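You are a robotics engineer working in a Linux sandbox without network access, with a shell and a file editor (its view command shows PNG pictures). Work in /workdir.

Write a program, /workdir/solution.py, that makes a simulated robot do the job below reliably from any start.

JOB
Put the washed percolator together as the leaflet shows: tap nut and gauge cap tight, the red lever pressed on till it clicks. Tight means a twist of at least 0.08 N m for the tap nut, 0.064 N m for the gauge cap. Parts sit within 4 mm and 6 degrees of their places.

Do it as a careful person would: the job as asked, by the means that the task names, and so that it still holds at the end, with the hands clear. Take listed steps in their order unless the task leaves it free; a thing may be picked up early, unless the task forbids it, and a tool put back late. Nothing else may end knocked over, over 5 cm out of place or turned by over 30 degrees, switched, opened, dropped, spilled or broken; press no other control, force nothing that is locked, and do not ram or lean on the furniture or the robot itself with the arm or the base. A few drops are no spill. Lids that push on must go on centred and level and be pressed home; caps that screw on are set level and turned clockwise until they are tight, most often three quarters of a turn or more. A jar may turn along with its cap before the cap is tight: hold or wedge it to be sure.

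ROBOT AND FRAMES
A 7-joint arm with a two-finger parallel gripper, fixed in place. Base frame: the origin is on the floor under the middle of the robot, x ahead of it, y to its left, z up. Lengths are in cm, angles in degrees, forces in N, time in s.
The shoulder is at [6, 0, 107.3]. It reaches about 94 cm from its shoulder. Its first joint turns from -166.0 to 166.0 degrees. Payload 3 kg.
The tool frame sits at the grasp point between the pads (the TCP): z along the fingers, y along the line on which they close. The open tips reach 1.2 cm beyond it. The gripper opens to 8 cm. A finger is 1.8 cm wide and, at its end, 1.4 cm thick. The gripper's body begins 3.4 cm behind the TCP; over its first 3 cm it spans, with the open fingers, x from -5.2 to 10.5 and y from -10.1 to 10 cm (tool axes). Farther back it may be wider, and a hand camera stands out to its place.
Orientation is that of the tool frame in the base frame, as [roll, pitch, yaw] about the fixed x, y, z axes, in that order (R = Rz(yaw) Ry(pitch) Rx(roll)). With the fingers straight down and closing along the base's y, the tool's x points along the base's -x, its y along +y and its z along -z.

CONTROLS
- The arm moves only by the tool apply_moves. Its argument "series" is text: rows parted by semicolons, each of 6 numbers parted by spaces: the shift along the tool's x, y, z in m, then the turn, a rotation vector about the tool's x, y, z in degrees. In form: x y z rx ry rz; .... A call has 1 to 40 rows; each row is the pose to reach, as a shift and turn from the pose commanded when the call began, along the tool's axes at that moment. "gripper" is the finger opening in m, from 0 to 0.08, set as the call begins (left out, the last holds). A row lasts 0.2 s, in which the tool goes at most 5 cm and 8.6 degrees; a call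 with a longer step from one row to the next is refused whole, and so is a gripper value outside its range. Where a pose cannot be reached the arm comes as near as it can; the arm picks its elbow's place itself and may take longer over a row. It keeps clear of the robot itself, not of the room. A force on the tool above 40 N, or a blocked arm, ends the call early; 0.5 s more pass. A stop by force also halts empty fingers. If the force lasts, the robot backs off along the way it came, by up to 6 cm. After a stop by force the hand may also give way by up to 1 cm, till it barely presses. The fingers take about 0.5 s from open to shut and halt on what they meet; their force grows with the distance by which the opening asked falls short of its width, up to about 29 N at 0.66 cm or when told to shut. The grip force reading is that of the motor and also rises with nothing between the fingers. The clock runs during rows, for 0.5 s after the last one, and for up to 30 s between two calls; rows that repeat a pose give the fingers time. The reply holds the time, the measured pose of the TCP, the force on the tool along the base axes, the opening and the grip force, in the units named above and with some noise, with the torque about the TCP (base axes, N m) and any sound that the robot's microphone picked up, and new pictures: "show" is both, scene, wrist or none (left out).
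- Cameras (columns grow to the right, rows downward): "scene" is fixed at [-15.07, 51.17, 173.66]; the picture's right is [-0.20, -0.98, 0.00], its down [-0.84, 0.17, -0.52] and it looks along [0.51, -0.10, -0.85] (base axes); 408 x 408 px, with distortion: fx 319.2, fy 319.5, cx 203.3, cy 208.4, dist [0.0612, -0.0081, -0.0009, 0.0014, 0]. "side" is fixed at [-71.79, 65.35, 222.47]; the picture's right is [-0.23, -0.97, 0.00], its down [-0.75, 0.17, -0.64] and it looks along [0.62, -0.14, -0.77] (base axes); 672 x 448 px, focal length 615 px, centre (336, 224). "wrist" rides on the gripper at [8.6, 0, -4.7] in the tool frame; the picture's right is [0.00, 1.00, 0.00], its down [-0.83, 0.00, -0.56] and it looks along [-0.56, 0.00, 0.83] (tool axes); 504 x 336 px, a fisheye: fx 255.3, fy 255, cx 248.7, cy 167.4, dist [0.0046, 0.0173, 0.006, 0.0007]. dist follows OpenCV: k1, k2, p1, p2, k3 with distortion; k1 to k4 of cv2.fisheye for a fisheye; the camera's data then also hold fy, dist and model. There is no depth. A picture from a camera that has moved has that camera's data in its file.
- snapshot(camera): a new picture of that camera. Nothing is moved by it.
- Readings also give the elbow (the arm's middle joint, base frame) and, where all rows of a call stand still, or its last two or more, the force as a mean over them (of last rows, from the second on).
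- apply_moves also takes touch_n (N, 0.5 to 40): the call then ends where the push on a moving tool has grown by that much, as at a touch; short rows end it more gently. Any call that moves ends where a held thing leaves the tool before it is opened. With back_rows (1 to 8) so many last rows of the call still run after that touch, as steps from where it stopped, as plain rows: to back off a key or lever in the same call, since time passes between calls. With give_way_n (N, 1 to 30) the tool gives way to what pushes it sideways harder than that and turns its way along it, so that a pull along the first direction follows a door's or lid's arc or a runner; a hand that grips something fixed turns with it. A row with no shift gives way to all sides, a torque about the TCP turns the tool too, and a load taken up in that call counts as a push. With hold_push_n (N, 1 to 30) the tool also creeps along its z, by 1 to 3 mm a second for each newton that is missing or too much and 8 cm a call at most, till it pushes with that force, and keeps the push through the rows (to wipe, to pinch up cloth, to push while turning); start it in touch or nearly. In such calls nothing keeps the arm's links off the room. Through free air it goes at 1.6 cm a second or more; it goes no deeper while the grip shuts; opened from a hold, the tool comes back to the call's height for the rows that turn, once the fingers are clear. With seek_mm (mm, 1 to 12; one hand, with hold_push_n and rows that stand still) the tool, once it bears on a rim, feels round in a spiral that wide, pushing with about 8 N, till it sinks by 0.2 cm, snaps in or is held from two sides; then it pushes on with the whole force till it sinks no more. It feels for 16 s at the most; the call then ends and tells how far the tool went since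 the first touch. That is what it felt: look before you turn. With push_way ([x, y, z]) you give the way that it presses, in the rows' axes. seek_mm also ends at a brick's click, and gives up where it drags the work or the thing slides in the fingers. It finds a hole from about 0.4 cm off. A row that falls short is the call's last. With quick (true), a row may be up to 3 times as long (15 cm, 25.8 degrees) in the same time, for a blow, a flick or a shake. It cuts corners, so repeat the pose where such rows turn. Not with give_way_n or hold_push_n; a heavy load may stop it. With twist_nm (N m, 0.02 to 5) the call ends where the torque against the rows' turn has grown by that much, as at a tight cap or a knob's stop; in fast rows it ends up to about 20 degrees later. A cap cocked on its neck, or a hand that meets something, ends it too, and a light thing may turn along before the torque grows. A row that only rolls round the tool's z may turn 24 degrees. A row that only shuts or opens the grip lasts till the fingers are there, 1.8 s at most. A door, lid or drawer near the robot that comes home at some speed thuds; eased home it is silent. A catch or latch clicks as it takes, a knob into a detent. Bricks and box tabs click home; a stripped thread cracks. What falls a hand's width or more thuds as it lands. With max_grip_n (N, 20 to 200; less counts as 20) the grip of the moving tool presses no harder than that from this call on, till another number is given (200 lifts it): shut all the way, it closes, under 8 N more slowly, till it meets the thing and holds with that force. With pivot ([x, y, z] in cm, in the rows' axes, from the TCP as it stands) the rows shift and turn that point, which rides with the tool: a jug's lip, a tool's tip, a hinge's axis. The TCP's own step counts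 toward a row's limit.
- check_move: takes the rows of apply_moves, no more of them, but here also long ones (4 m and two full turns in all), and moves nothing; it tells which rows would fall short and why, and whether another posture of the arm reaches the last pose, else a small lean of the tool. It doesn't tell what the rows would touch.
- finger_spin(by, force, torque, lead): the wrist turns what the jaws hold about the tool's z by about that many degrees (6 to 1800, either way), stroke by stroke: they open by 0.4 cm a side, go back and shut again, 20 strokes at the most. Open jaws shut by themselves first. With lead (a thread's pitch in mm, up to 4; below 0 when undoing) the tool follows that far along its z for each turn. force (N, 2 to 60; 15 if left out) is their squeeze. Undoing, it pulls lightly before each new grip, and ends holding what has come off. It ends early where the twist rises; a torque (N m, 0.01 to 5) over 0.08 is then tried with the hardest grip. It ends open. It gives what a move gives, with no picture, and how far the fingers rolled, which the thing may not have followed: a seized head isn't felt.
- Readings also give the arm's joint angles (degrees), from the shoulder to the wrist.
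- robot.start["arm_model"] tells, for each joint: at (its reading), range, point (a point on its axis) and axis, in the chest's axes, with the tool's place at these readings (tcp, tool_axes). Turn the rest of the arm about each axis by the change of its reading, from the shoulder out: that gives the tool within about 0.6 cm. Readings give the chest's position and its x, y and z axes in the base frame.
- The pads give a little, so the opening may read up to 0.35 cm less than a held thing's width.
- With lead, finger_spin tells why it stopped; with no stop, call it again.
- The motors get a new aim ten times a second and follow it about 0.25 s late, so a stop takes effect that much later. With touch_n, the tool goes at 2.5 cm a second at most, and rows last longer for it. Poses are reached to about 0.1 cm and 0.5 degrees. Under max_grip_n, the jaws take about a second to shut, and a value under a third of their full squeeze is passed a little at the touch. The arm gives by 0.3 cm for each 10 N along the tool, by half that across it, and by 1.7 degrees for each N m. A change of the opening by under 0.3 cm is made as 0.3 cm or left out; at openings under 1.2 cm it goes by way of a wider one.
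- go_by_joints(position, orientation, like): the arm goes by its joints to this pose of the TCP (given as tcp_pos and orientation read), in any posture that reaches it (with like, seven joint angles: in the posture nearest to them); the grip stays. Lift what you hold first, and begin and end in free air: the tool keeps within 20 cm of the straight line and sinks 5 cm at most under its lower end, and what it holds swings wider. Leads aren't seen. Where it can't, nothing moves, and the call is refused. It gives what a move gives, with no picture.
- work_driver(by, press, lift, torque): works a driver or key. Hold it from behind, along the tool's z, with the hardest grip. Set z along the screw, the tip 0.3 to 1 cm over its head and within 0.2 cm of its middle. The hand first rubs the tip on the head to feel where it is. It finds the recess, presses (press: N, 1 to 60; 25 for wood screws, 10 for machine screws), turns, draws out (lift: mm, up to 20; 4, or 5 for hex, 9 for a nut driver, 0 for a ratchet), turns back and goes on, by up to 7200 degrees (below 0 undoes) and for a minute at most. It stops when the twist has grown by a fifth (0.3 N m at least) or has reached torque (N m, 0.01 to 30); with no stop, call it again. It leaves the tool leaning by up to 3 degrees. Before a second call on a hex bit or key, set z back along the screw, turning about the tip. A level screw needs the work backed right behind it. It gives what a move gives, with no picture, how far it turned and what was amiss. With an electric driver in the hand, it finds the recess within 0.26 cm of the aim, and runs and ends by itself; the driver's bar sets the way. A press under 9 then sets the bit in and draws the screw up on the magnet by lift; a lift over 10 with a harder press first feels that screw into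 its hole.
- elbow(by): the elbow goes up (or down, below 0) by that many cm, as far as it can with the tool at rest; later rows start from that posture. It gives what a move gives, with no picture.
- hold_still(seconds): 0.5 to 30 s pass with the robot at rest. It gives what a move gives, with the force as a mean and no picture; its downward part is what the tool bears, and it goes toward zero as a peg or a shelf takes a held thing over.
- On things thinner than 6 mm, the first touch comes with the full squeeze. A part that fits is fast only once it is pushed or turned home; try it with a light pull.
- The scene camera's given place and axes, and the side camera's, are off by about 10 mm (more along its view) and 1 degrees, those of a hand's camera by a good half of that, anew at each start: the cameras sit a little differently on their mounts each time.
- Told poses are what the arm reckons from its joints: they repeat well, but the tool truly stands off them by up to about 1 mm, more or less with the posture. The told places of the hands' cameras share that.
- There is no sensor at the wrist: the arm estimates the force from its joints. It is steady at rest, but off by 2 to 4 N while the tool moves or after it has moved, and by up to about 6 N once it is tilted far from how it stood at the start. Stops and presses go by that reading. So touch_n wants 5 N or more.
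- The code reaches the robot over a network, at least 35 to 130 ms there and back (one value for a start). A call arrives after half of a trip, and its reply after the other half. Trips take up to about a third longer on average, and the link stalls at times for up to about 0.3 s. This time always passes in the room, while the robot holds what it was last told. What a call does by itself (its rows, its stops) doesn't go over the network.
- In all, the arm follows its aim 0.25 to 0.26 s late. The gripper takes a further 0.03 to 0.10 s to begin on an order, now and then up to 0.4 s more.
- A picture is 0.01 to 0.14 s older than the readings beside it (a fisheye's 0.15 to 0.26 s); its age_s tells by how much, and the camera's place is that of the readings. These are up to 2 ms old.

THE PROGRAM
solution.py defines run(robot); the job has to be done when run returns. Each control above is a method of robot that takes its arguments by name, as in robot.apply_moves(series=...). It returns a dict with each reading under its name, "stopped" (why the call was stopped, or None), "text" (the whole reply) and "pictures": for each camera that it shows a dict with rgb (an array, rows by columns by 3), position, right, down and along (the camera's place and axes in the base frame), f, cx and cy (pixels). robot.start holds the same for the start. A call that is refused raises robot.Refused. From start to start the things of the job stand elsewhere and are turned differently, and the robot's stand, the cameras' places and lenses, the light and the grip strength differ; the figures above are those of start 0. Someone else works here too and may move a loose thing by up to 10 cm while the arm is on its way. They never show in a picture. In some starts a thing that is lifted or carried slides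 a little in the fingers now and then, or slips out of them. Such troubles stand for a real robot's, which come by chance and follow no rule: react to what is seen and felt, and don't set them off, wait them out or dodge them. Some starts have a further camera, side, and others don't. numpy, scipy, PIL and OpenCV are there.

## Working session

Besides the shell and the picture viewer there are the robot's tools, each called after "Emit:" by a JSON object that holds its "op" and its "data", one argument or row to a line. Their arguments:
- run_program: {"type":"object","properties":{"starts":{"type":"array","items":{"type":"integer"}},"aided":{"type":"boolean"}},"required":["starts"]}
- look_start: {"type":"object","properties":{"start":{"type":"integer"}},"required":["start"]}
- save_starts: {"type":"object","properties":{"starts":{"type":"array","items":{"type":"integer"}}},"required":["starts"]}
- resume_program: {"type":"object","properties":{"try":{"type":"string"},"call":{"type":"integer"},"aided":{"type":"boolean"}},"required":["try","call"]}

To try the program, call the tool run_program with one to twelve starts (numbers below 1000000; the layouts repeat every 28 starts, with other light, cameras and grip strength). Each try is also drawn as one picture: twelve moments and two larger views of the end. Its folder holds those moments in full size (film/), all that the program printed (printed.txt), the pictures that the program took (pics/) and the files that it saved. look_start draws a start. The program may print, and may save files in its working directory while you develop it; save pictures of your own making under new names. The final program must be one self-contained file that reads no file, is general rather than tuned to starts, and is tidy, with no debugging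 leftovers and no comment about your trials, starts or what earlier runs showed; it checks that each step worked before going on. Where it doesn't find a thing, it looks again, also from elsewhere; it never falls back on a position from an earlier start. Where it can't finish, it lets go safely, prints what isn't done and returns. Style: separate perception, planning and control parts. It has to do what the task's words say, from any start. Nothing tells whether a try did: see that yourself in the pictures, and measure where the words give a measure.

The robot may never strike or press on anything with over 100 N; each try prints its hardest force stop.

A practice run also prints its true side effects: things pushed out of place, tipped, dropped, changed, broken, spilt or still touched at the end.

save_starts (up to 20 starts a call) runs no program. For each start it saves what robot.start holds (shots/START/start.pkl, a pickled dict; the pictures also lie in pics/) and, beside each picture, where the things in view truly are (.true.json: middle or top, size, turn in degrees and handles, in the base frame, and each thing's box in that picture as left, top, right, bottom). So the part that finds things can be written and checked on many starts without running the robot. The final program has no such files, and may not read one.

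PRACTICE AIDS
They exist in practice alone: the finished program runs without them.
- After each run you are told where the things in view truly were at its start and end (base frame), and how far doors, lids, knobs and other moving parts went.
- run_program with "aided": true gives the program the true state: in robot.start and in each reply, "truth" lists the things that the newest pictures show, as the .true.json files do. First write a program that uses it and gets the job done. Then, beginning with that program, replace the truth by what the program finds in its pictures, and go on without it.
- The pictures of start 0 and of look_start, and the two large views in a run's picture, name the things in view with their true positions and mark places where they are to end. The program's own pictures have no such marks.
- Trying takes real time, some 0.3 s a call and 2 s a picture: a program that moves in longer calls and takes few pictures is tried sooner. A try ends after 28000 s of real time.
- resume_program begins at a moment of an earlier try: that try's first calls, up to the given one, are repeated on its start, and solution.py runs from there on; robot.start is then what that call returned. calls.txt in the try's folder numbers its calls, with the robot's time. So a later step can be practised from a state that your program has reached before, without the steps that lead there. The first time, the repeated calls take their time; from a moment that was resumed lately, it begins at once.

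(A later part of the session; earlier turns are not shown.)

```bash
cd /workdir; cat src/d_planning.py src/d_zgrasps.py
```

```text
# ======================================================================================
# Planning: arm model, free space and routes
# ======================================================================================

LINKS = np.array([[6, 0, 107.3], [0, 0, 0], [0, 0, 31.6], [8.25, 0, 0], [-8.25, 0, 38.4],
                  [0, 0, 0], [-8.8, 0, 20.7]])
SHOULDER, EASY_REACH, FAR_REACH = LINKS[0], 70.0, 76.0
STRETCHED = 29.0    # the elbow's angle where the arm is all but straight
JOINT_MIN = np.array([-164.0, -99, -164, 18, -164, -33, -209])
JOINT_MAX = np.array([164.0, 99, 164, 174, 164, 179, 119])

# Balls (x, y, z, radius) that cover the arm, by the number of the joint that carries them.
LINK_BALLS = {
    3: np.array([[0, 0, 0, 7.5], [-8.25, 0, 10, 6.5]]),
    4: np.array([[0, 4.5, 0, 5.5], [0, 8, 0, 5.2], [0, 8.5, -6, 4], [0, 7.5, -11, 4],
                 [0, 4, -16, 5.2], [0, 0, -21, 6], [0, 0, -26, 6]]),
    5: np.array([[0, 0, 0, 5.4], [-4.4, 0, 0, 5], [-8.8, 0, -4, 5.2], [-8.8, 0, 1.5, 5]]),
    6: np.array([[0, 0, -13.7, 4.8], [0, -4.5, -12.7, 3], [0, -7.2, -12.2, 2.5]]),
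}
HAND_BALLS = np.array(
    [[x, y, -5.0, 1.6] for x in (-1.6, 0, 1.6) for y in np.linspace(-8.6, 8.6, 13)]
    + [[x, y, -8.4, 1.6] for x in (-1.6, 1.6) for y in np.linspace(-8.6, 8.6, 7)]
    + [[x, y, z, r] for y in (-1.1, 1.1) for x, z, r in
       ((-4.5, -5.1, 0.8), (-4.5, -7, 0.8), (8.3, -5.4, 1.1), (9.9, -7.4, 1.2), (6.5, -6.5, 1.3))])
FINGER_BALLS = np.array([[x, y, z, 0.6] for x in (-0.5, 0.5) for y in (0.5, 1.0) for z in (0.8, -0.1)]
                        + [[0, 0.9, -0.8, 1.0], [0, 1.35, -1.8, 1.1], [0, 1.7, -3.1, 1.2]])
NO_LOAD = np.zeros((0, 4))
LINK_MARGIN, HAND_MARGIN, JOINT_MARGIN = 0.9, 0.25, 4.0


def joint_frames(q):
    """Place and axes of each joint's frame for postures q (..., 7); the last is the tool's."""
    p, R, frames = 0, np.broadcast_to(np.eye(3), q.shape[:-1] + (3, 3)), []
    for i, link in enumerate(LINKS):
        p = p + R @ link
        R = R @ spin(2 - i % 2, q[..., i])
        frames.append((p, R))
    return frames


def postures(pose, step=2.0):
    """All postures that reach a pose, sampled along the last joint's range."""
    q7 = np.arange(JOINT_MIN[6], JOINT_MAX[6], step)
    R6 = pose.R @ spin(2, -q7)
    reach = pose.p - R6 @ LINKS[6] - SHOULDER
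    upper, fore = LINKS[2] + LINKS[3], LINKS[4]
    with np.errstate(invalid="ignore"):
        bend = np.arccos((norm(reach) ** 2 - upper @ upper - fore @ fore)
                         / (2 * norm(upper) * norm(fore)))
        q4 = np.degrees(np.arctan2(upper[0], upper[2]) - np.arctan2(fore[0], fore[2]) + bend)
        in_fore, in_wrist = spin(1, -q4) @ upper + fore, np.einsum("nji,nj->ni", R6, reach)
        roll = np.degrees(np.arcsin(-in_wrist[:, 1] / in_fore[:, 0]))
    found = []
    for q5 in (roll, 180 - roll):
        q6 = np.degrees(np.arctan2(in_fore[:, 0] * np.cos(np.radians(q5)), in_fore[:, 2])
                        - np.arctan2(in_wrist[:, 0], in_wrist[:, 2]))
        M = R6 @ spin(1, -q6) @ spin(2, -q5) @ spin(1, -q4)
        for s in (1, -1):
            q1, q3 = azimuth(s * M[:, :, 2]), azimuth(s * M[:, 2] * [-1, 1, 1])
            q2 = s * np.degrees(np.arccos(np.clip(M[:, 2, 2], -1, 1)))
            found.append(np.stack([q1, q2, q3, q4, q5, q6, q7], 1))
    q = np.concatenate(found)
    q = (q[np.isfinite(q).all(1)] - JOINT_MIN) % 360 + JOINT_MIN
    return q[joint_room(q) > JOINT_MARGIN]


def joint_room(q):
    return np.minimum(q - JOINT_MIN, JOINT_MAX - q).min(-1)


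def awkwardness(q):
    """Grows as the elbow leaves the top, the shoulder twists or a joint nears its end."""
    frames = joint_frames(q)
    reach, elbow = unit(frames[4][0] - SHOULDER), frames[3][0] - SHOULDER
    side = unit(np.cross(UP, reach))
    swivel = np.degrees(np.arctan2((elbow * side).sum(-1), (elbow * np.cross(reach, side)).sum(-1)))
    return (np.abs(swivel) / 30) ** 2 + (q[..., 2] / 70) ** 2 + 5 * np.maximum(0, 1 - joint_room(q) / 28) ** 2


def follow(q, poses):
    """How postures q (n, 7) change as the tool follows the poses by least joint motion.

    Returns the postures (poses, n, 7) and whether each kept up smoothly.
    """
    trail, smooth = [], np.ones(len(q), bool)
    for pose in poses:
        before = q
        for _ in range(3):
            q = np.where(np.arange(7) == 3, np.maximum(q, STRETCHED), q)
            frames = joint_frames(q)
            p, R = frames[-1]
            axes = np.stack([F[:, :, 2 - i % 2] for i, (_, F) in enumerate(frames)], 1)
            arms = np.stack([p - origin for origin, _ in frames], 1) / 100
            J = np.concatenate([np.cross(axes, arms), axes], 2)
            error = np.concatenate([(pose.p - p) / 100,
                                    np.cross(R, pose.R, axisa=1, axisb=0).sum(1) / 2], 1)
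            gain = np.linalg.solve(J.transpose(0, 2, 1) @ J + 1e-5 * np.eye(6), error[..., None])
            step = np.degrees((J @ gain)[..., 0])
            q = q + step / np.maximum(1, np.abs(step).max(1, keepdims=True) / 18)
        smooth &= (norm(error) < 0.002) & (np.abs(q - before).max(1) < 25)
        trail.append(q)
    return np.array(trail), smooth


def steps_for(length, turn, step, turn_step):
    """Shares of a way, in rows that start and end gently."""
    needed, count = max(length / step, turn / turn_step), 1
    while True:
        k = np.arange(count)
        sizes = np.minimum(1, np.minimum(k + 1, count - k) / 2.5)
        if sizes.sum() >= needed:
            return np.cumsum(sizes) / sizes.sum()
        count += 1


def line(a, b, step=3.0, turn_step=8.0):
    """Poses along the straight way from a to b, without a."""
    turn = to_rotvec(a.R.T @ b.R)
    return [Pose(a.p + t * (b.p - a.p), a.R @ from_rotvec(t * turn))
            for t in steps_for(norm(b.p - a.p), norm(turn), step, turn_step)]


def polyline(a, stations):
    return [pose for u, v in zip([a, *stations], stations) for pose in line(u, v)]


def arc(a, b, long_way=False, step=4.2, turn_step=8.0):
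    """Poses from a to b round the shoulder; the hand turns the short or the long way."""
    (ra, za), (rb, zb) = [(norm((x.p - SHOULDER)[:2]), x.p[2]) for x in (a, b)]
    start = azimuth(a.p - SHOULDER)
    sweep = wrap(azimuth(b.p - SHOULDER) - start)
    turn = to_rotvec(a.R.T @ spin(2, -sweep) @ b.R)
    if long_way:
        turn = turn - 360 * unit(turn)
    length = norm([np.radians(sweep) * max(ra, rb), rb - ra, zb - za])
    return [Pose(at_height(SHOULDER + (ra + t * (rb - ra)) * heading(start + t * sweep),
                           za + t * (zb - za)),
                 spin(2, t * sweep) @ a.R @ from_rotvec(t * turn))
            for t in steps_for(length, norm(turn) + abs(sweep), step, turn_step)]


class Space:
    """The table top, the upright, maybe hollow, posts (x, y, inner, outer, top) on it,
    and the poses at which the hand has had no luck."""

    def __init__(self, floor, posts=(), unlucky=()):
        self.floor, self.posts, self.unlucky = floor, np.array(posts, float).reshape(-1, 5), unlucky

    def failures_at(self, hand):
        return sum(norm(x.p - hand.p) < 1.5 and norm(to_rotvec(x.R.T @ hand.R)) < 20 for x in self.unlucky)

    def gap(self, p, R, balls, floor=True):
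        """The least gap of balls that ride on frames p (..., 3), R (..., 3, 3)."""
        centres = balls[:, :3] @ np.swapaxes(R, -1, -2) + p[..., None, :]
        x, y, z = (centres[..., k, None] for k in range(3))
        px, py, inner, outer, top = self.posts.T
        distance = np.hypot(x - px, y - py)
        across, above = np.maximum(distance - outer, np.where(inner > 0, inner - distance, -9)), z - top
        gap = (np.hypot(np.maximum(across, 0), np.maximum(above, 0))
               + np.minimum(np.maximum(across, above), 0)).min(-1, initial=99.0)
        if floor:
            gap = np.minimum(gap, centres[..., 2] - self.floor)
        return (gap - balls[:, 3]).min(-1, initial=99.0)

    def hand_gap(self, p, R, opening):
        finger = FINGER_BALLS + [0, opening / 2, 0, 0]
        fingers = np.concatenate([finger, finger * [1, -1, 1, 1]])
        return np.minimum(self.gap(p, R, HAND_BALLS) - HAND_MARGIN, self.gap(p, R, fingers, False))

    def link_gap(self, q):
        frames = joint_frames(q)
        return np.min([self.gap(*frames[i], balls) for i, balls in LINK_BALLS.items()], 0) - LINK_MARGIN

    def way_gap(self, poses, opening, load=NO_LOAD):
        """The least gap of the hand and its load at these poses."""
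        p, R = np.array([x.p for x in poses]), np.array([x.R for x in poses])
        return min(self.hand_gap(p, R, opening).min(), self.gap(p, R, load).min())


def hardship(trail, space, slack=0.0):
    """A cost for each trail of postures (steps, n, 7); infinite where it isn't free."""
    gap = space.link_gap(trail).min(0)
    cost = awkwardness(trail).max(0) + np.maximum(0, 3 - gap)
    return np.where((gap > -slack) & (joint_room(trail).min(0) > JOINT_MARGIN - 6 * slack), cost, np.inf)


def strain(q, poses, space, slack=0.0):
    """The cost of following the poses from each of the postures q."""
    trail, smooth = follow(q, poses)
    return np.where(smooth, hardship(trail, space, slack), np.inf)


def best_posture(stations, space, near=None):
    """The posture at the first station from which the others are passed best, and its cost."""
    q = postures(stations[0])
    q = q[awkwardness(q) < 14]
    if not len(q):
        return None, np.inf
    q = q[::1 + len(q) // 40]
    cost = strain(q, [stations[0], *polyline(stations[0], stations[1:])], space)
    best = np.argmin(cost if near is None else cost + np.abs(q - near).max(1) / 150)
    return q[best], cost[best]


@dataclass
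class Route:
    """Legs of rows, then maybe a move by the joints to a (pose, posture) and rows to the goal."""
    legs: list
    goal: Pose
    by_joints: tuple = None


def above(pose, height):
    """A pose raised to a height, and drawn in where the arm would have to stretch for that."""
    wrist = pose.p - LINKS[6, 2] * pose.axis - SHOULDER
    way, rise = at_height(wrist, 0), height - pose.p[2]
    reach = np.clip(norm(wrist), EASY_REACH, max(FAR_REACH, norm(wrist) - 0.3 * rise))
    room = np.sqrt(max(reach ** 2 - (wrist[2] + rise) ** 2, 0))
    return pose.raised(rise).shifted(unit(way) * min(0, room - norm(way)))


def swings(q, rise, stations, space, opening, load, limit):
    """Yields the route, if it is free, that rises by rows and goes by the joints to the stations."""
    if np.isfinite(strain(q[None], rise, space, slack=0.6)[0]):
        lifted = follow(q[None], rise)[0][-1, 0]
        posture, cost = best_posture(stations, space, lifted)
        if cost < limit:
            swing = np.linspace(lifted, posture, 25)
            poses = [Pose(*x) for x in zip(*joint_frames(swing)[-1])]
            room = np.clip(space.way_gap(poses[:1], opening, load) - 0.2, 0.5, 2)
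            if space.way_gap(poses, opening, load) > room and space.link_gap(swing).min() > 0.5:
                yield Route([rise], stations[1], (stations[0], posture))


def routes(q, start, stations, space, opening, load, allowance=0):
    """Yields routes to the first station after which the others can be passed, lowest first.

    With an allowance the arm may arrive in a worse posture, and goes by rows alone.
    """
    goal, onward = stations[0], polyline(stations[0], stations[1:])
    limit = best_posture(stations, space)[1] + 1.5 + allowance
    top = max(start.p[2], goal.p[2])
    for height in (None, top, top + 3, top + 7, top + 12, top + 18, top + 26, top + 34):
        a, b = [x if height is None else above(x, height) for x in (start, goal)]
        rise, sink = line(start, a), line(b, goal)
        if space.way_gap(rise + sink, opening, load) < min(0.4, space.way_gap([start, goal], opening, load) - 0.1):
            continue
        for long_way in (False, True):
            across = arc(a, b, long_way)
            if space.way_gap(across, opening, load) < 0.6:
                continue
            trail, smooth = follow(q[None], rise + across + sink)
            if (smooth[0] and np.isfinite(hardship(trail, space)[0])
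                    and strain(trail[-1], [goal, *onward], space)[0] < limit):
                yield Route([leg for leg in (rise, across, sink) if len(leg) > 1 or leg is across], goal)
        if height is not None and not allowance:
            yield from swings(q, rise, [b, *stations], space, opening, load, limit)


def ways_out(q, start, space, opening, load):
    """Yields routes from a cramped posture to an easy one higher up."""
    turns = [start.R] + [hand_pose(AXIS, azimuth(SHOULDER - start.p) + turn).R for turn in (0, 60, -60)]
    for limit, lift, height, R in product((1.5, 8), (10, 5, 2, 0), (18, 30), turns):
        goal = above(Pose(start.p, R), start.p[2] + height)
        yield from swings(q, line(start, above(start, start.p[2] + lift)), [goal, goal], space, opening, load, limit)


# ======================================================================================
# Planning: what is known of the table, where to look from, and how to take and set a part
# ======================================================================================

LEFT, FRONT, RIGHT = 1, 0, -1
# For each side of the pot: its middle in the pot's frame, its reach, and the camera's distance.
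SIDES = {LEFT: ((11, -31, 0), 26, 34), FRONT: ((14, 0, 0), 22, 36), RIGHT: ((-2, 32, 0), 30, 40)}
# Posts in the pot's frame: wall, tap and its pipe, gauge and its bracket, handles, and the
# stretch of table with the leaflet, which the arm stays out of.
POT_POSTS = np.array([(0, 0, 9.7, 10.1, RIM_Z), (*TAP[:2], 0, 1.65, TAP_Z), (13.5, 0, 0, 1.5, 11.4),
                      (*GAUGE[:2], 0, 1.2, RIM_Z), (*(0.83 * GAUGE[:2]), 0, 1.2, RIM_Z - 0.6),
                      *((x, y, 0, 1.9, 22.5) for x in (-2.2, 0, 2.2) for y in (-12.2, 12.2)),
                      (-52, -31, 0, 32, 34)])
STROKE = 44.0    # the hand turns this far beside the pot's wall


def balls(part):
    """Balls (x, y, z, radius) that cover a part, in its own frame."""
    cover = []
    for bottom, top, radius in part.bulk:
        size = min(radius, 1.1)
        ends = np.clip([bottom + size / 2, top - size / 2], bottom, top)
        for z in np.linspace(*ends, int((top - bottom) / 1.5) + 2):
            rim = (radius - size) * (spokes(0)[::2 if radius > 3 else 7] if radius > size else AXIS[None])
            cover += [(x, y, z, size) for x, y, _ in rim]
    return np.array(cover)


def moved_balls(cover, pose):
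    return np.column_stack([pose(cover[:, :3]), cover[:, 3]])


def posts_of(part, pose):
    """Posts that cover a part at a pose."""
    if pose.tilt < 5:
        return [(*pose(top * UP)[:2], 0, radius, pose.p[2] + top) for _, top, radius in part.bulk]
    return [(x, y, 0, radius, z + radius) for x, y, z, radius in moved_balls(balls(part), pose)]


class Scene:
    """Where the pot and the parts were last seen, and which parts are fitted."""

    def __init__(self):
        self.pot, self.held = None, None
        self.poses, self.last_seen, self.fitted, self.fixtures, self.unlucky = {}, {}, [], [], []

    @property
    def table(self):
        return self.pot.p[2]

    @property
    def front(self):
        return azimuth(self.pot.R[:, 0])

    def move_pot(self, pot):
        for part in self.fitted:
            self.poses[part] = pot @ self.pot.inverse() @ self.poses[part]
        self.pot = pot

    def seat(self, part, height):
        """The place of a part's foot at a height on its way home."""
        if part in (BASKET, PLATE):
            return at_height(self.poses[STEM](STEM.length * UP), self.table + height)
        return self.pot(part.site + height * UP)

    def near_seat(self, part):
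        """Whether a part was up by its seat when it was last seen or held."""
        place = self.poses[part].p if part in self.poses else self.last_seen.get(part, SHOULDER)
        return place[2] > self.table + 5 and level_distance(place, self.pot(part.site)) < 10

    def sits_right(self, part, pose):
        """Whether a part is home; on the tap and the gauge, which guide it, its height tells most."""
        off = pose(part.middle) - part.middle - self.seat(part, part.heights[2])
        return norm(off[:2]) < (0.5 if part.site.any() else 0.35) and abs(off[2]) < 0.3 and pose.tilt < 4

    def with_parts(self, shape):
        """A shape in the pot's frame together with the parts that are fitted."""
        return sum((part.shape.moved(self.pot.inverse() @ self.poses[part]) for part in self.fitted), shape)

    def assembly(self):
        return self.with_parts(POT).moved(self.pot)

    def open_spots(self, part, centre, reach, step):
        """Spots at the heights of table and tray that neither the pot nor another part takes."""
        spots = grid(at_height(centre, self.table), reach, step, (0, TRAY_FLOOR))
        free = level_distance(spots, self.pot.p) > 10
        for other, pose in self.poses.items():
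            if other.radius > part.radius and pose.tilt < 30:
                free &= level_distance(spots, pose.p) > other.radius
        return spots[free]

    def space(self, without=None):
        posts = [(*self.pot([x, y, 0])[:2], inner, outer, self.table + top)
                 for x, y, inner, outer, top in POT_POSTS] + self.fixtures
        posts += [post for part, pose in self.poses.items() if part is not without for post in posts_of(part, pose)]
        unseen = [part.length for part in PARTS if part not in self.poses and part is not self.held]
        return Space(self.table + TRAY_LIP + max(unseen, default=0), posts, self.unlucky)


@dataclass
class Option:
    """Stations for the hand, which works at the second, and what speaks against them."""
    penalty: float
    stations: list
    span: float = 0    # the part's width between the fingers, where it isn't the usual one
    snug: float = 0    # by how much the fingers open less, and the hand needs less room, in a tight place
    posture: np.ndarray = None

    def opening(self, usual):
        return (self.span + PLAY if self.span else usual) - self.snug

    @property
    def hand(self):
        return self.stations[1]


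def cheapest(options, space, opening, near, room=0.0, limit=16.0):
    """The option that hand and arm pass best, with its whole cost as its penalty; or None."""
    best = None
    for option in sorted(options, key=lambda option: option.penalty):
        if option.penalty > limit - 0.5:
            break
        way = [option.stations[0], *polyline(option.stations[0], option.stations[1:])]
        gap = space.way_gap(way, option.opening(opening)) + option.snug
        if gap > room:
            q, cost = best_posture(option.stations, space, near)
            if q is not None:
                cost += option.penalty + max(0, room + 1 - gap) + np.abs(q - near).max() / 200
                cost += 2 * max(map(space.failures_at, option.stations))
                if cost < limit:
                    best, limit = replace(option, penalty=cost, posture=q), cost
    return best


def viewpoints(mount, target, distance, facing, lean, screen):
    """Hand poses from which the camera looks at a target that the screen doesn't hide."""
    for extra, more_lean, turn in product((0, 3, 6, 10, 15), (0, 15, -15, 30, -30), (0, -20, 20, -45, 45)):
        hand = hand_pose(AXIS, facing + turn, lean + more_lean)
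        hand = hand.shifted(target - (hand @ mount)((distance + extra) * UP))
        camera = hand @ mount
        if screen.entry(camera.p, camera.axis) > distance + extra - 2:
            yield Option(extra / 3 + abs(more_lean) / 20 + abs(turn) / 20, [hand])


def approach(hand, penalty, **more):
    """Comes in along the fingers, and leaves straight up."""
    return Option(penalty, [hand.shifted(-4.5 * hand.axis).raised(1 + hand.axis[2]), hand, hand.raised(5)], **more)


def standing_holds(part, pose, max_lean, keyed):
    """Lists of ways to take a standing part, the deeper the better; all in one list give the same hold."""
    facings = range(0, 360, 15 if part.round else 180 if keyed else 90)
    for lean in (0, -5, 5, -10, 10, -15, 15, -22, 22, -30, 30, -37, 37, -45, 45):
        depths = np.arange(0, part.shank + 0.1, 0.6) if abs(lean) <= max_lean else ()
        for depth in depths:
            hands = [pose @ hand_pose((part.grip_z - depth) * UP, facing, lean) for facing in facings]
            yield [approach(hand, abs(lean) / 8 + 2.5 * (part.shank - depth)) for hand in hands]
        if 22 <= abs(lean) <= max_lean:
            hands = [pose @ hand_pose((part.grip_z + 0.25) * UP, facing, lean) for facing in facings]
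            yield [approach(hand.shifted(-0.5 * hand.axis), abs(lean) / 8 + 2.5 * part.shank + 2) for hand in hands]


def far_holds(part, pose):
    """Closely spaced ways to take a slim standing part by its very top, for an outstretched arm."""
    top, inward = pose((part.grip_z + 0.25) * UP), azimuth(SHOULDER - pose.p)
    for lean in range(25, 62, 3) if part.max_lean >= 30 else ():
        hands = [hand_pose(top, inward + turn, lean) for turn in range(-60, 61, 5)]
        yield [approach(hand.shifted(-0.5 * hand.axis), lean / 20) for hand in hands]


def rim_holds(part, pose, pot):
    """Ways to pinch the tip of a part that leans on the pot's wall, with the hand down on the rim."""
    way = azimuth(pose(part.length * UP) - pot.p)
    for turn in (0, -5, 5, -10, 10):
        stations = [hand_pose(pot.p + radius * heading(way) + (RIM_Z + z) * UP, way + 180 + turn, 4)
                    for radius, z in ((7.9, -2.1), (8.3, -3.5), (6.8, 1.5))]
        yield [Option(abs(turn) / 2, stations, snug=0.6)]


def end_holds(part, pose):
    """Ways to take a lying part from its top end, leaning far enough to stand it up."""
    point = pose((part.grip_z - part.shank) * UP)
    point[2] = max(point[2], part.lowest(pose) + 1.65)
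    for lean in (52, 48, 44):
        yield [approach(hand_pose(point, azimuth(-pose.axis), -lean), (52 - lean) / 8)]


def waist_holds(part, pose):
    """Ways to take a lying part from above: across its axis, or by both faces of its foot or of all of it."""
    way, itself = azimuth(pose.axis), Space(0, posts_of(part, pose))
    span, short = (part.bulk[0][1], 2.0) if part is STEM else (part.length, 0)
    dip = from_rotvec((pose.tilt - 90) * heading(way + 90))

    def over(z, lean):
        return np.maximum(pose(z * UP), [-np.inf, -np.inf, part.lowest(pose) + 1.45 + abs(lean) / 200])

    for lean, turn in product((0, -20, 15, -35, 30, -48), (0, 180)):
        for rank, (z, width) in enumerate(part.waists):
            hand = hand_pose(over(z, lean), way + turn, lean)
            if itself.gap(hand.p, hand.R, HAND_BALLS) > 0:
                yield [approach(hand, abs(lean) / 10 + rank / 2, span=width)]
        if span < 6:
            hand = Pose(over(span / 2, lean), dip @ hand_pose(AXIS, way + turn + 90, lean).R)
            yield [approach(hand.shifted(-short * hand.axis), abs(lean) / 10 + 3, span=span)]


def placing(grip, foot, facing, ease=0.0):
    """The hand's pose that stands a held part on its foot, short of upright by `ease`."""
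    R = spin(2, facing - facing_of(grip.inverse())) @ grip.R.T @ spin(1, ease)
    return Pose(foot - R @ grip.p, R)


def seat_facings(part):
    """How the hand may be turned from the pot's front as it works on a part's seat."""
    return {NUT: [STROKE / 2], LEVER: [0, 180]}.get(part, range(0, 360, 15))


def retakes(scene, part, pose):
    """Ways to take hold of a part again that stands on its seat."""
    for facing in seat_facings(part):
        yield approach(hand_pose(pose(part.grip_z * UP), scene.front + facing), 0)


def seatings(scene, part, grip):
    """Ways to bring a held part down on its seat."""
    entry, release, _ = part.heights
    for drop, facing in product(np.arange(0, part.max_drop + 0.1, 0.3), seat_facings(part)):
        hand = placing(grip, scene.seat(part, release + drop), scene.front + facing)
        stations = [hand.raised(max(entry, 0 if part.site.any() else RIM_Z - 1) + 3 - release - drop), hand]
        if part is NUT:
            stations.append(Pose(hand.p, hand.R @ spin(2, STROKE)).raised(-0.7))
        yield Option(2 * drop, stations + stations[:1])


def standings(part, grip, spots):
    """Ways to stand a held part on one of the spots; a squat one rights itself from a tilt."""
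    leans = angle_between(-grip.axis, UP) > 30 and part.length < 6
    for (rank, spot), facing, ease in product(enumerate(spots), range(0, 360, 30), (0, 4, 8, 12) if leans else (0,)):
        hand = placing(grip, spot, facing, ease)
        hand = hand.raised(spot[2] - part.lowest(hand @ grip))
        yield Option(rank / 8 + ease / 3, [hand.raised(4), hand, hand.shifted(-4 * hand.axis).raised(1)])


def beds(part, spots, space, near):
    """Poses on the spots in which a part has room to lie and can be taken by its end, with their costs."""
    for (rank, spot), way in product(enumerate(spots[:4]), range(0, 360, 30 if part.length < 6 else 15)):
        R = spin(2, way) @ spin(1, part.lying[0][0])
        rest = Pose(spot + part.resting(R), R)
        if space.gap(rest.p, R, balls(part), floor=False) > 0.5:
            after = cheapest(sum(end_holds(part, rest), []), space, part.opening, near, limit=8)
            if after:
                yield spot, way, rank / 8 + after.penalty


def layings(part, pose, grip, beds):
    """Ways to lay a part that was taken at a pose on one of the beds."""
    for spot, way, cost in beds:
        R = spin(2, way - azimuth(pose.axis)) @ pose.R
        hand = Pose(spot + part.resting(R), R) @ grip.inverse()
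        yield Option(cost, [hand.raised(4), hand, hand.raised(4)])


def plan_transfer(part, pose, holds, places, space, near, limit=24.0):
    """The best pair of options to take a part with one of the holds and to set it; or None."""
    best = None
    for options in sorted(holds, key=lambda options: options[0].penalty):
        take = cheapest(options, space, part.opening, near, limit=min(limit, 16))
        put = take and cheapest(places(take.hand.inverse() @ pose), space, take.opening(part.opening),
                                take.posture, limit=limit - take.penalty)
        if put:
            best, limit = (take, put), take.penalty + put.penalty
    return best
```

```bash
cd /workdir; cat src/e_arm.py src/f_eye.py src/g_job.py
```

```text
# ======================================================================================
# Control: the arm
# ======================================================================================


class Arm:
    """Moves the hand and keeps its latest readings."""

    def __init__(self, robot):
        self.robot, self.load, self.clicks = robot, NO_LOAD, 0
        self.note(robot.start)

    def note(self, reply):
        turn = Rotation.from_euler("xyz", reply["orientation"], degrees=True)
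        self.pose = Pose(reply["tcp_pos"], turn.as_matrix())
        self.q = np.array(reply["joint angles"], float)
        self.width = reply["grip_width"]
        self.stopped = reply["stopped"] or ""
        self.clicks += "snap" in reply["text"]

    def rows(self, poses, **options):
        """Runs rows through the poses; tells whether all of them ran without a stop."""
        base = self.pose
        while poses:
            batch, poses = poses[:40], poses[40:]
            steps = [base.inverse() @ pose for pose in batch]
            series = "; ".join(" ".join(f"{x:.5f}" for x in (*s.p / 100, *to_rotvec(s.R)))
                               for s in steps)
            self.note(self.robot.apply_moves(series=series, **options))
            base = batch[-1]
            if "left the tool" in self.stopped:
                raise Trouble("a part slipped out of the fingers")
            if self.stopped or norm(self.pose.p - base.p) > 2.5:
                return False
        return True

    def run(self, *legs, **options):
        """Goes along the legs through free air, resting for a row after each."""
        if not self.rows([pose for leg in legs for pose in leg + leg[-1:]], **options):
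            raise Trouble(f"a move ended early ({self.stopped or 'out of reach'})")

    def go(self, goal, step=3.0, **options):
        self.run(line(self.pose, goal, step), **options)

    def settle(self, goal):
        """Takes out what the arm is still off a pose close by."""
        for _ in range(3):
            off = self.pose.inverse() @ goal
            if norm(off.p) < 0.04 and norm(to_rotvec(off.R)) < 0.3:
                return
            self.run(line(self.pose, goal))

    def feel(self, goal, force, slow=0.0):
        """Goes to a goal until a touch; tells how far it is off.

        The first `slow` cm and the last piece of the way are gone very gently.
        """
        way = goal.p - self.pose.p
        first = min(slow, norm(way))
        a, b = (Pose(self.pose.p + gone * unit(way), goal.R) for gone in (first, max(first, norm(way) - 1.2)))
        self.rows(line(self.pose, a, 0.2) + line(a, b, 0.45) + line(b, goal, 0.2), touch_n=force)
        return norm(goal.p - self.pose.p)

    def jaws(self, opening):
        self.rows([self.pose], gripper=float(np.clip(opening, 0, 8)) / 100)

    def take(self, routes):
        """Goes along the first of the routes that the robot doesn't refuse; tells if there was one."""
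        for route in routes:
            self.run(*route.legs)
            if route.by_joints:
                pose, posture = route.by_joints
                angles = Rotation.from_matrix(pose.R).as_euler("xyz", degrees=True)
                try:
                    self.note(self.robot.go_by_joints(position=pose.p.tolist(), orientation=angles.tolist(),
                                                      like=posture.tolist()))
                except self.robot.Refused:
                    return False
                if self.stopped:
                    raise Trouble(f"a move by the joints ended early ({self.stopped})")
                self.go(route.goal)
            return True
        return False

    def reach(self, stations, space):
        """Goes to the first station, in a posture from which the others can be passed, if it can."""
        if not np.isfinite(best_posture(stations, space)[1]):
            return False
        for allowance in (0, 3, 0, 7, 0, 20):
            if self.take(routes(self.q, self.pose, stations, space, self.width, self.load, allowance)):
                return True
            if allowance:
                self.take(ways_out(self.q, self.pose, space, self.width, self.load))
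        return False

    def travel(self, stations, space):
        if not self.reach(stations, space):
            raise Trouble("there is no free way to the place")


# ======================================================================================
# Control: looking
# ======================================================================================


def calibration_poses(pot):
    """Hand poses round the pot, rolled and leant so that the camera's mount shows in the pictures."""
    return [pot @ hand_pose(p, facing, lean) for p, facing, lean in (
        ((7, 0, 37.6), -90, 0), ((7, 0, 37.6), 0, 0), ((7, 0, 37.6), 90, 0), ((15, 0, 31.6), 50, 0),
        ((15, 0, 31.6), -50, 0), ((9.9, -11.2, 32.3), -80, 20), ((4.9, 0, 36), 0, -30))]


class Eye:
    """Takes the hand camera to where it sees things, and keeps the scene up to date."""

    def __init__(self, robot, arm, scene):
        self.robot, self.arm, self.scene = robot, arm, scene
        self.calibration, self.mount = Calibration(), None

    def view(self):
        picture = self.robot.snapshot(camera="wrist")["pictures"]["wrist"]
        view = View(picture, self.arm.pose, self.arm.width, self.calibration)
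        self.mount = view.hand.inverse() @ view.camera
        return view

    def views_from(self, hands, space):
        """Views from those of the hand poses that the arm can get to."""
        views = []
        for hand in hands:
            if self.arm.reach([hand], space):
                views.append(self.view())
        return views

    def survey(self):
        """Finds the pot from high up and calibrates the camera on it."""
        scene, high = self.scene, Space(TABLE_Z + RIM_Z + 4.5)
        self.arm.rows(line(self.arm.pose, above(self.arm.pose, max(high.floor + 12, self.arm.pose.p[2]))))
        for way in (25, -15, 65, 5, 45):
            self.calibration = Calibration()
            views = self.views_from([hand_pose(at_height(SHOULDER + 42 * heading(way), 122), way + 180)], high)
            rough = views and find_pot(views[0], scene.with_parts(POT_FITTINGS))
            if rough:
                views += self.views_from(calibration_poses(rough), Space(rough.p[2] + RIM_Z + 2.5))
                self.calibration, pot, quality = calibrate(views, scene.with_parts(POT), rough)
                if len(views) >= 6 and quality > SURE + 0.05 * (not scene.pot):
                    self.mount = views[0].hand.inverse() @ views[0].told @ self.calibration.correction
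                    return scene.move_pot(pot)
        raise Trouble("the percolator was not found")

    def look(self, target, distance, lean=0, turns=(40, -40), bare=False):
        """Views of a target from the robot's side of it, turned by these angles."""
        space, screen, views = self.scene.space(), self.scene.assembly(), []
        for turn in turns:
            options = viewpoints(self.mount, target, distance, azimuth(SHOULDER - target) + turn, lean, screen)
            option = cheapest(options, space, self.arm.width, self.arm.q, room=1.5)
            views += self.views_from(option.stations if option else [], space)
        return views if bare else [view.past(screen) for view in views]

    def overview(self, side, turns=(35, -35)):
        """Views of the table on one side of the pot, and its middle and reach."""
        middle, reach, distance = SIDES[side]
        centre = self.scene.pot(np.array(middle) + UP)
        return self.look(centre, distance, -15 if side == LEFT else 0, turns), centre, reach

    def take_stock(self):
        """Notes where the parts are, the wide ones first, so that the arm can keep clear of them."""
        for side in (LEFT, RIGHT):
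            views, centre, reach = self.overview(side)
            for part in sorted(PARTS, key=lambda part: -part.radius):
                if part.side == side:
                    found = search(part, views, self.scene.open_spots(part, centre, reach, 0.4))
                    if found and found[0].quality > SURE:
                        self.scene.poses[part] = found[0].pose
        for part in PARTS:
            if part not in self.scene.poses:
                self.locate(part)
        tube = self.scene.poses[TUBE]
        if tube.tilt < 10:
            self.scene.fixtures.append((*tube.p[:2], 0, HOLDER_RADIUS, tube.p[2] + HOLDER_HEIGHT))

    def guesses(self, part):
        """Where a loose part may be: where it was, else wherever new views suggest."""
        scene = self.scene
        if part in scene.poses:
            scene.last_seen[part] = scene.poses[part].p
            yield scene.poses[part]
            del scene.poses[part]
        for turns, side in product(((35, -35), (0, 90, -90)), (None, part.side, FRONT, -part.side)):
            if side is not None:
                views, centre, reach = self.overview(side, turns)
            elif part in scene.last_seen:
                centre, reach = at_height(scene.last_seen[part], scene.table + 1), 16
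                views = self.look(centre, part.distance + 12, turns=turns)
            else:
                continue
            found = search(part, views, self.scene.open_spots(part, centre, reach, 0.4))
            while found and found[0].quality > LIKELY:
                best = found[0].pose
                self.scene.poses[part] = best
                yield best
                del self.scene.poses[part]
                found = [s for s in found if level_distance(s.pose(part.middle), best(part.middle)) > 2]

    def locate(self, part):
        """The pose of a loose part, from close by."""
        for guess in self.guesses(part):
            middle = guess(part.middle)
            views = self.look(middle, part.distance)
            if len(views) < 2:
                views += self.look(middle, part.distance, turns=(0, 90, -90))
            found = search(part, views, grid(at_height(middle, self.scene.table), 1.6, 0.2, (0, TRAY_FLOOR)))
            if found and found[0].quality > SURE:
                pose = found[0].pose
                if part is CAP and pose.tilt > 45:
                    pose = self.open_end_down(part, pose)
                self.scene.poses[part] = pose = squared(part, pose)
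                return pose
        raise Trouble(f"the {part.name} was not found")

    def open_end_down(self, part, pose):
        """The pose of a lying part whose ends look alike from above, with its foot at the open one."""
        hollow = []
        for z, way in ((0, -pose.axis), (part.length, pose.axis)):
            end = pose(z * UP)
            views = self.look(end, part.distance, 20, [azimuth(way) - azimuth(SHOULDER - end)])
            hollow.append(hollowness(part, pose, z, views[0]) if views else 0.15)
        return pose if hollow[0] > hollow[1] else pose @ Pose(part.length * UP, spin(1, 180))

    def confirm(self, part, pose):
        """The part's pose as the camera sees it from here, just before it is taken."""
        view = self.view().past(self.scene.assembly())
        seen = refine(part.shape, pose, [view], (0.15, 0.15, 0.02, 0.01, 0.01, 0.01), Pose(pose.p))
        if agreement(part.shape, seen, [view], part.tint, 0.25) < LIKELY - 0.1:
            raise Trouble(f"the {part.name} is no longer where it was")
        return seen

    def on_seat(self, part):
        """The pose of a part that was let go on its seat, or None if it isn't there."""
        scene, (entry, _, home) = self.scene, part.heights
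        for again in (False, True):
            seat = Pose(scene.seat(part, home), scene.pot.R)
            views = self.look(seat(part.length * UP), part.distance, bare=True)
            if not views:
                raise Trouble("there is no view of its seat")
            pot = follow_pot(scene.pot, [view.past(part.shape.moved(seat)) for view in views])
            scene.move_pot(pot or scene.pot)
            seat, screen = Pose(scene.seat(part, home), seat.R), scene.assembly()
            found = search_seat(part, [view.past(screen) for view in views], seat, min(entry - home + 1, 9))
            if found.quality > (CLEAR if part.wide else LIKELY):
                scene.poses[part] = found.pose
                return found.pose
            if pot or again:
                break
            self.survey()
        scene.poses.pop(part, None)
        scene.last_seen.setdefault(part, seat.p)
        return None


# ======================================================================================
# Control: the job
# ======================================================================================

TOUCH, PRESS = 8.0, 30.0
TIGHT_TWIST, PITCH = 0.14, 3.0    # N m, and mm for each turn
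FINGER_TIP, LEAST_HOLD = 1.2, 0.8    # how far the pads reach past the TCP, and how much of that must grip
ATTEMPTS = 7
SEARCH = [np.zeros(3)] + [radius * heading(way) for radius, count in ((0.12, 5), (0.26, 8))
                          for way in np.arange(count) * 360 / count]


class Job:
    """The leaflet's steps."""

    def __init__(self, robot):
        self.robot, self.arm, self.scene = robot, Arm(robot), Scene()
        self.eye = Eye(robot, self.arm, self.scene)
        self.grip = None      # the held part's pose in the hand's frame
        self.source = None    # the way to set it back where it was taken

    # Taking and setting down

    def hold(self, part, grip):
        self.scene.held, self.grip = part, grip
        self.arm.load = moved_balls(balls(part), grip) if part else NO_LOAD

    def grasp(self, part, pose, take):
        arm, opening = self.arm, take.opening(part.opening)
        space = self.scene.space(without=part)
        self.scene.unlucky.append(take.hand)
        arm.jaws(opening)
        arm.travel(take.stations, space)
        seen = self.eye.confirm(part, pose)
        before, hand = (station.shifted(seen.p - pose.p) for station in take.stations[:2])
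        arm.settle(before)
        if arm.feel(hand, TOUCH) > (0.35 if pose.tilt < 30 else 1.2):
            arm.go(before, step=1.2)
            raise Trouble("the fingers met something on the way to it")
        grip = arm.pose.inverse() @ seen
        arm.jaws(0)
        if min(abs(arm.width + 0.1 - width) for width in (*part.widths, opening - PLAY)) > 0.3:
            arm.jaws(opening)
            arm.go(before, step=1.2)
            raise Trouble("the fingers missed it")
        self.scene.unlucky.pop()
        del self.scene.poses[part]
        self.source = Option(0, [arm.pose.raised(5), arm.pose, before])
        self.hold(part, grip if take.span else centred(grip))

    def pick(self, part, pose, take):
        self.grasp(part, pose, take)
        self.arm.go(self.arm.pose.shifted(take.stations[2].p - take.hand.p), step=1.2)
        self.check_hold()

    def check_hold(self):
        """Notes how the held part now sits in the fingers; returns the view past it."""
        part, view = self.scene.held, self.eye.view()
        if self.arm.width < min(part.widths) / 2:
            raise Trouble("it slipped out of the fingers")
        self.hold(part, sight_held(part, view, self.grip).pose)
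        return view.past(part.shape.moved(view.hand @ self.grip))

    def let_go(self):
        self.scene.poses[self.scene.held] = self.arm.pose @ self.grip
        self.hold(None, None)
        self.arm.jaws(self.arm.width + PLAY)

    def set_down(self, put):
        self.arm.travel(put.stations, self.scene.space())
        self.arm.feel(put.hand.raised(0.05), TOUCH)
        self.let_go()
        self.arm.go(put.stations[2], step=1.2)

    def rearrange(self, part, pose, choosy):
        """Brings a part that can't be fitted as it is nearer to standing upright on the blue tray."""
        scene = self.scene
        views, centre, _ = self.eye.overview(LEFT)
        spots = tray_spots(views, at_height(centre, scene.table + TRAY_FLOOR), min(3.0, part.radius + 2))
        space, near = scene.space(without=part), self.arm.q

        def to_stand(holds, limit=24):
            return plan_transfer(part, pose, holds, lambda grip: standings(part, grip, spots), space, near, limit)

        def to_lay(holds):
            places = list(beds(part, spots, space, near))
            return plan_transfer(part, pose, holds, lambda grip: layings(part, pose, grip, places), space, near)

        if pose.tilt < 30:
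            found = (to_stand(standing_holds(part, pose, 22 if part.wide else 45, False))
                     or to_stand(far_holds(part, pose)))
        elif level_distance(pose.p, scene.pot.p) < 5:
            found = to_stand(rim_holds(part, pose, scene.pot))
        else:
            on_tray = abs(part.lowest(pose) - scene.table - TRAY_FLOOR) < 0.3
            flat = pose.tilt > 84 and (on_tray or part.length > 6)
            found = (flat and to_stand(end_holds(part, pose), 5.5 if choosy else 24)
                     or to_lay(waist_holds(part, pose)) or to_stand(end_holds(part, pose)))
        if not found:
            raise Trouble("there is no way to take it")
        self.pick(part, pose, found[0])
        self.set_down(found[1])

    def take_to_fit(self, part, pose):
        """Takes a part so that it can be fitted; tells whether there was a way to."""
        if pose.tilt < 30:
            holds = standing_holds(part, pose, part.max_lean, True)
        else:
            holds = end_holds(part, pose) if part.max_lean > 40 else []
        plan = plan_transfer(part, pose, holds, lambda grip: seatings(self.scene, part, grip),
                             self.scene.space(without=part), self.arm.q)
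        if plan:
            self.pick(part, pose, plan[0])
            if self.grip(part.length * UP)[2] > FINGER_TIP - LEAST_HOLD:
                self.set_down(self.source)
                raise Trouble("it slid to the finger tips")
        return bool(plan)

    def retake(self, part, pose):
        """Takes hold of a part again that stands on its seat, and leaves it there."""
        take = cheapest(retakes(self.scene, part, pose), self.scene.space(without=part), part.opening, self.arm.q)
        if not take:
            raise Trouble("there is no way to take it again")
        self.grasp(part, pose, take)

    def fetch(self, part, seen):
        """Ends with the part in the fingers, ready to be fitted; `seen` is its pose, if just seen."""
        for count in range(5):
            pose = seen if seen and count == 0 else self.eye.locate(part)
            if self.take_to_fit(part, pose):
                return
            self.rearrange(part, pose, choosy=count == 0)
        raise Trouble("it would not stand")

    # Fitting

    def aim(self, part):
        """Carries the held part over its seat; returns the hand's pose that sets it there."""
        scene, arm = self.scene, self.arm
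        space = scene.space()
        put = cheapest(seatings(scene, part, self.grip), space, part.opening, arm.q)
        if not put:
            raise Trouble("there is no way to its seat")
        foot = (put.hand @ self.grip).p
        arm.travel(put.stations, space)
        view = self.check_hold()
        if part.site.any():
            foot = foot + seat_shift(scene.assembly().around(foot, 3), view)
        return placing(self.grip, foot, facing_of(put.hand))

    def insert(self, part, goal):
        """Lowers the held part to the goal, trying round about wherever it is held up."""
        arm, height = self.arm, part.heights[0] - part.heights[1] + 0.5
        arm.go(goal.raised(height))
        tries = iter(SEARCH)
        while (offset := next(tries, None)) is not None:
            arm.settle(goal.shifted(offset).raised(height))
            left = arm.feel(goal.shifted(offset), TOUCH, slow=1.2)
            if left < 0.5:
                return
            if left < height - 1.5:
                goal, tries = goal.shifted(offset), iter(SEARCH[1:])
            height = left + 0.4
            arm.go(arm.pose.raised(0.5))
        raise Trouble("it does not go on")

    def screw(self, part, stroke):
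        """Turns the held part clockwise until the twist has risen twice in a row."""
        arm, tight = self.arm, 0
        if "changed" not in arm.stopped:
            arm.feel(arm.pose.raised(-0.8), TOUCH, slow=1)
        start, self.scene.poses[part] = arm.pose, arm.pose @ self.grip
        thread = np.clip((start @ self.grip).p[2] - self.scene.seat(part, part.heights[2])[2], 0, 0.6)
        self.hold(None, None)
        for turned_by in np.arange(stroke, 1300, stroke):
            arm.note(self.robot.finger_spin(by=stroke, force=22, torque=TIGHT_TWIST, lead=PITCH))
            if arm.width < part.widths[0]:
                raise Trouble("the fingers lost it")
            tight = tight + 1 if "twist" in arm.stopped else 0
            arm.go(start.raised(-min(thread, turned_by / 360 * PITCH / 10)))
            if tight == 2:
                return
        raise Trouble("it does not get tight")

    def press(self, force):
        """Presses the held part down, and eases off again."""
        self.arm.feel(self.arm.pose.raised(-1.8), force, slow=2)
        self.arm.go(self.arm.pose.raised(0.1))

    def secure(self, part):
        """Makes fast the part that is held on its seat, and leaves it."""
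        arm = self.arm
        if part in (NUT, CAP):
            self.screw(part, STROKE if part is NUT else 120)
        else:
            if part in (LEVER, LID):
                self.press(PRESS if part is LEVER else 2 * TOUCH)
            self.let_go()
        if part is LEVER and not arm.clicks:
            raise Trouble("it did not click")
        arm.go(arm.pose.raised(4), step=1.2)

    def attempt(self, part):
        """Tries to fit a part from wherever it is, and looks whether that has worked."""
        scene, fastened = self.scene, part in (NUT, LEVER, CAP)
        pose = self.eye.on_seat(part) if not scene.held and scene.near_seat(part) else None
        if pose and not fastened and scene.sits_right(part, pose):
            return
        if pose and fastened and pose.tilt < 8:
            self.retake(part, pose)
        else:
            if not scene.held:
                self.fetch(part, pose)
            self.arm.clicks = 0
            self.insert(part, self.aim(part))
        self.secure(part)
        pose = self.eye.on_seat(part)
        if not pose:
            raise Trouble("it is not on its seat")
        if not scene.sits_right(part, pose):
            raise Trouble("it does not sit right")

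    def recover(self):
        """Notes whether the part is still held, and lifts the hand away."""
        arm, scene = self.arm, self.scene
        if scene.held and arm.width < min(scene.held.widths) / 2:
            scene.last_seen[scene.held] = arm.pose.p
            self.hold(None, None)
        arm.rows(line(arm.pose, above(arm.pose, arm.pose.p[2] + 4), 1.2))

    def fit(self, part):
        """Fits a part; after a mishap it goes on from what it then sees."""
        stuck = 0
        for _ in range(ATTEMPTS):
            try:
                if stuck > 1:
                    self.set_down(self.source)
                    self.eye.survey()
                self.attempt(part)
                return self.scene.fitted.append(part)
            except Trouble as trouble:
                print(f"{part.name}: {trouble}")
                self.recover()
                stuck = stuck + 1 if self.scene.held else 0
        raise Trouble(f"the {part.name} could not be fitted")

    def assemble(self):
        self.eye.survey()
        self.eye.take_stock()
        for part in PARTS:
            self.fit(part)

    def give_up(self):
        """Sets what is held back where it was taken, if need be straight over the pot, and lifts the hand."""
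        arm, scene = self.arm, self.scene
        with suppress(Trouble):
            if scene.held:
                self.set_down(self.source)
        with suppress(Trouble):
            if scene.held:
                height = max(arm.pose.p[2], scene.table + RIM_Z + scene.held.length + 6)
                arm.rows(polyline(arm.pose, [above(x, height) for x in (arm.pose, self.source.hand)]))
                arm.feel(self.source.stations[0], TOUCH)
                arm.feel(self.source.hand, TOUCH)
                self.let_go()
            self.recover()


def run(robot):
    job = Job(robot)
    try:
        job.assemble()
        print("The percolator is put together.")
    except Trouble as trouble:
        job.give_up()
        print(f"Stopped: {trouble}. Not done:", ", ".join(p.name for p in PARTS if p not in job.scene.fitted))
```

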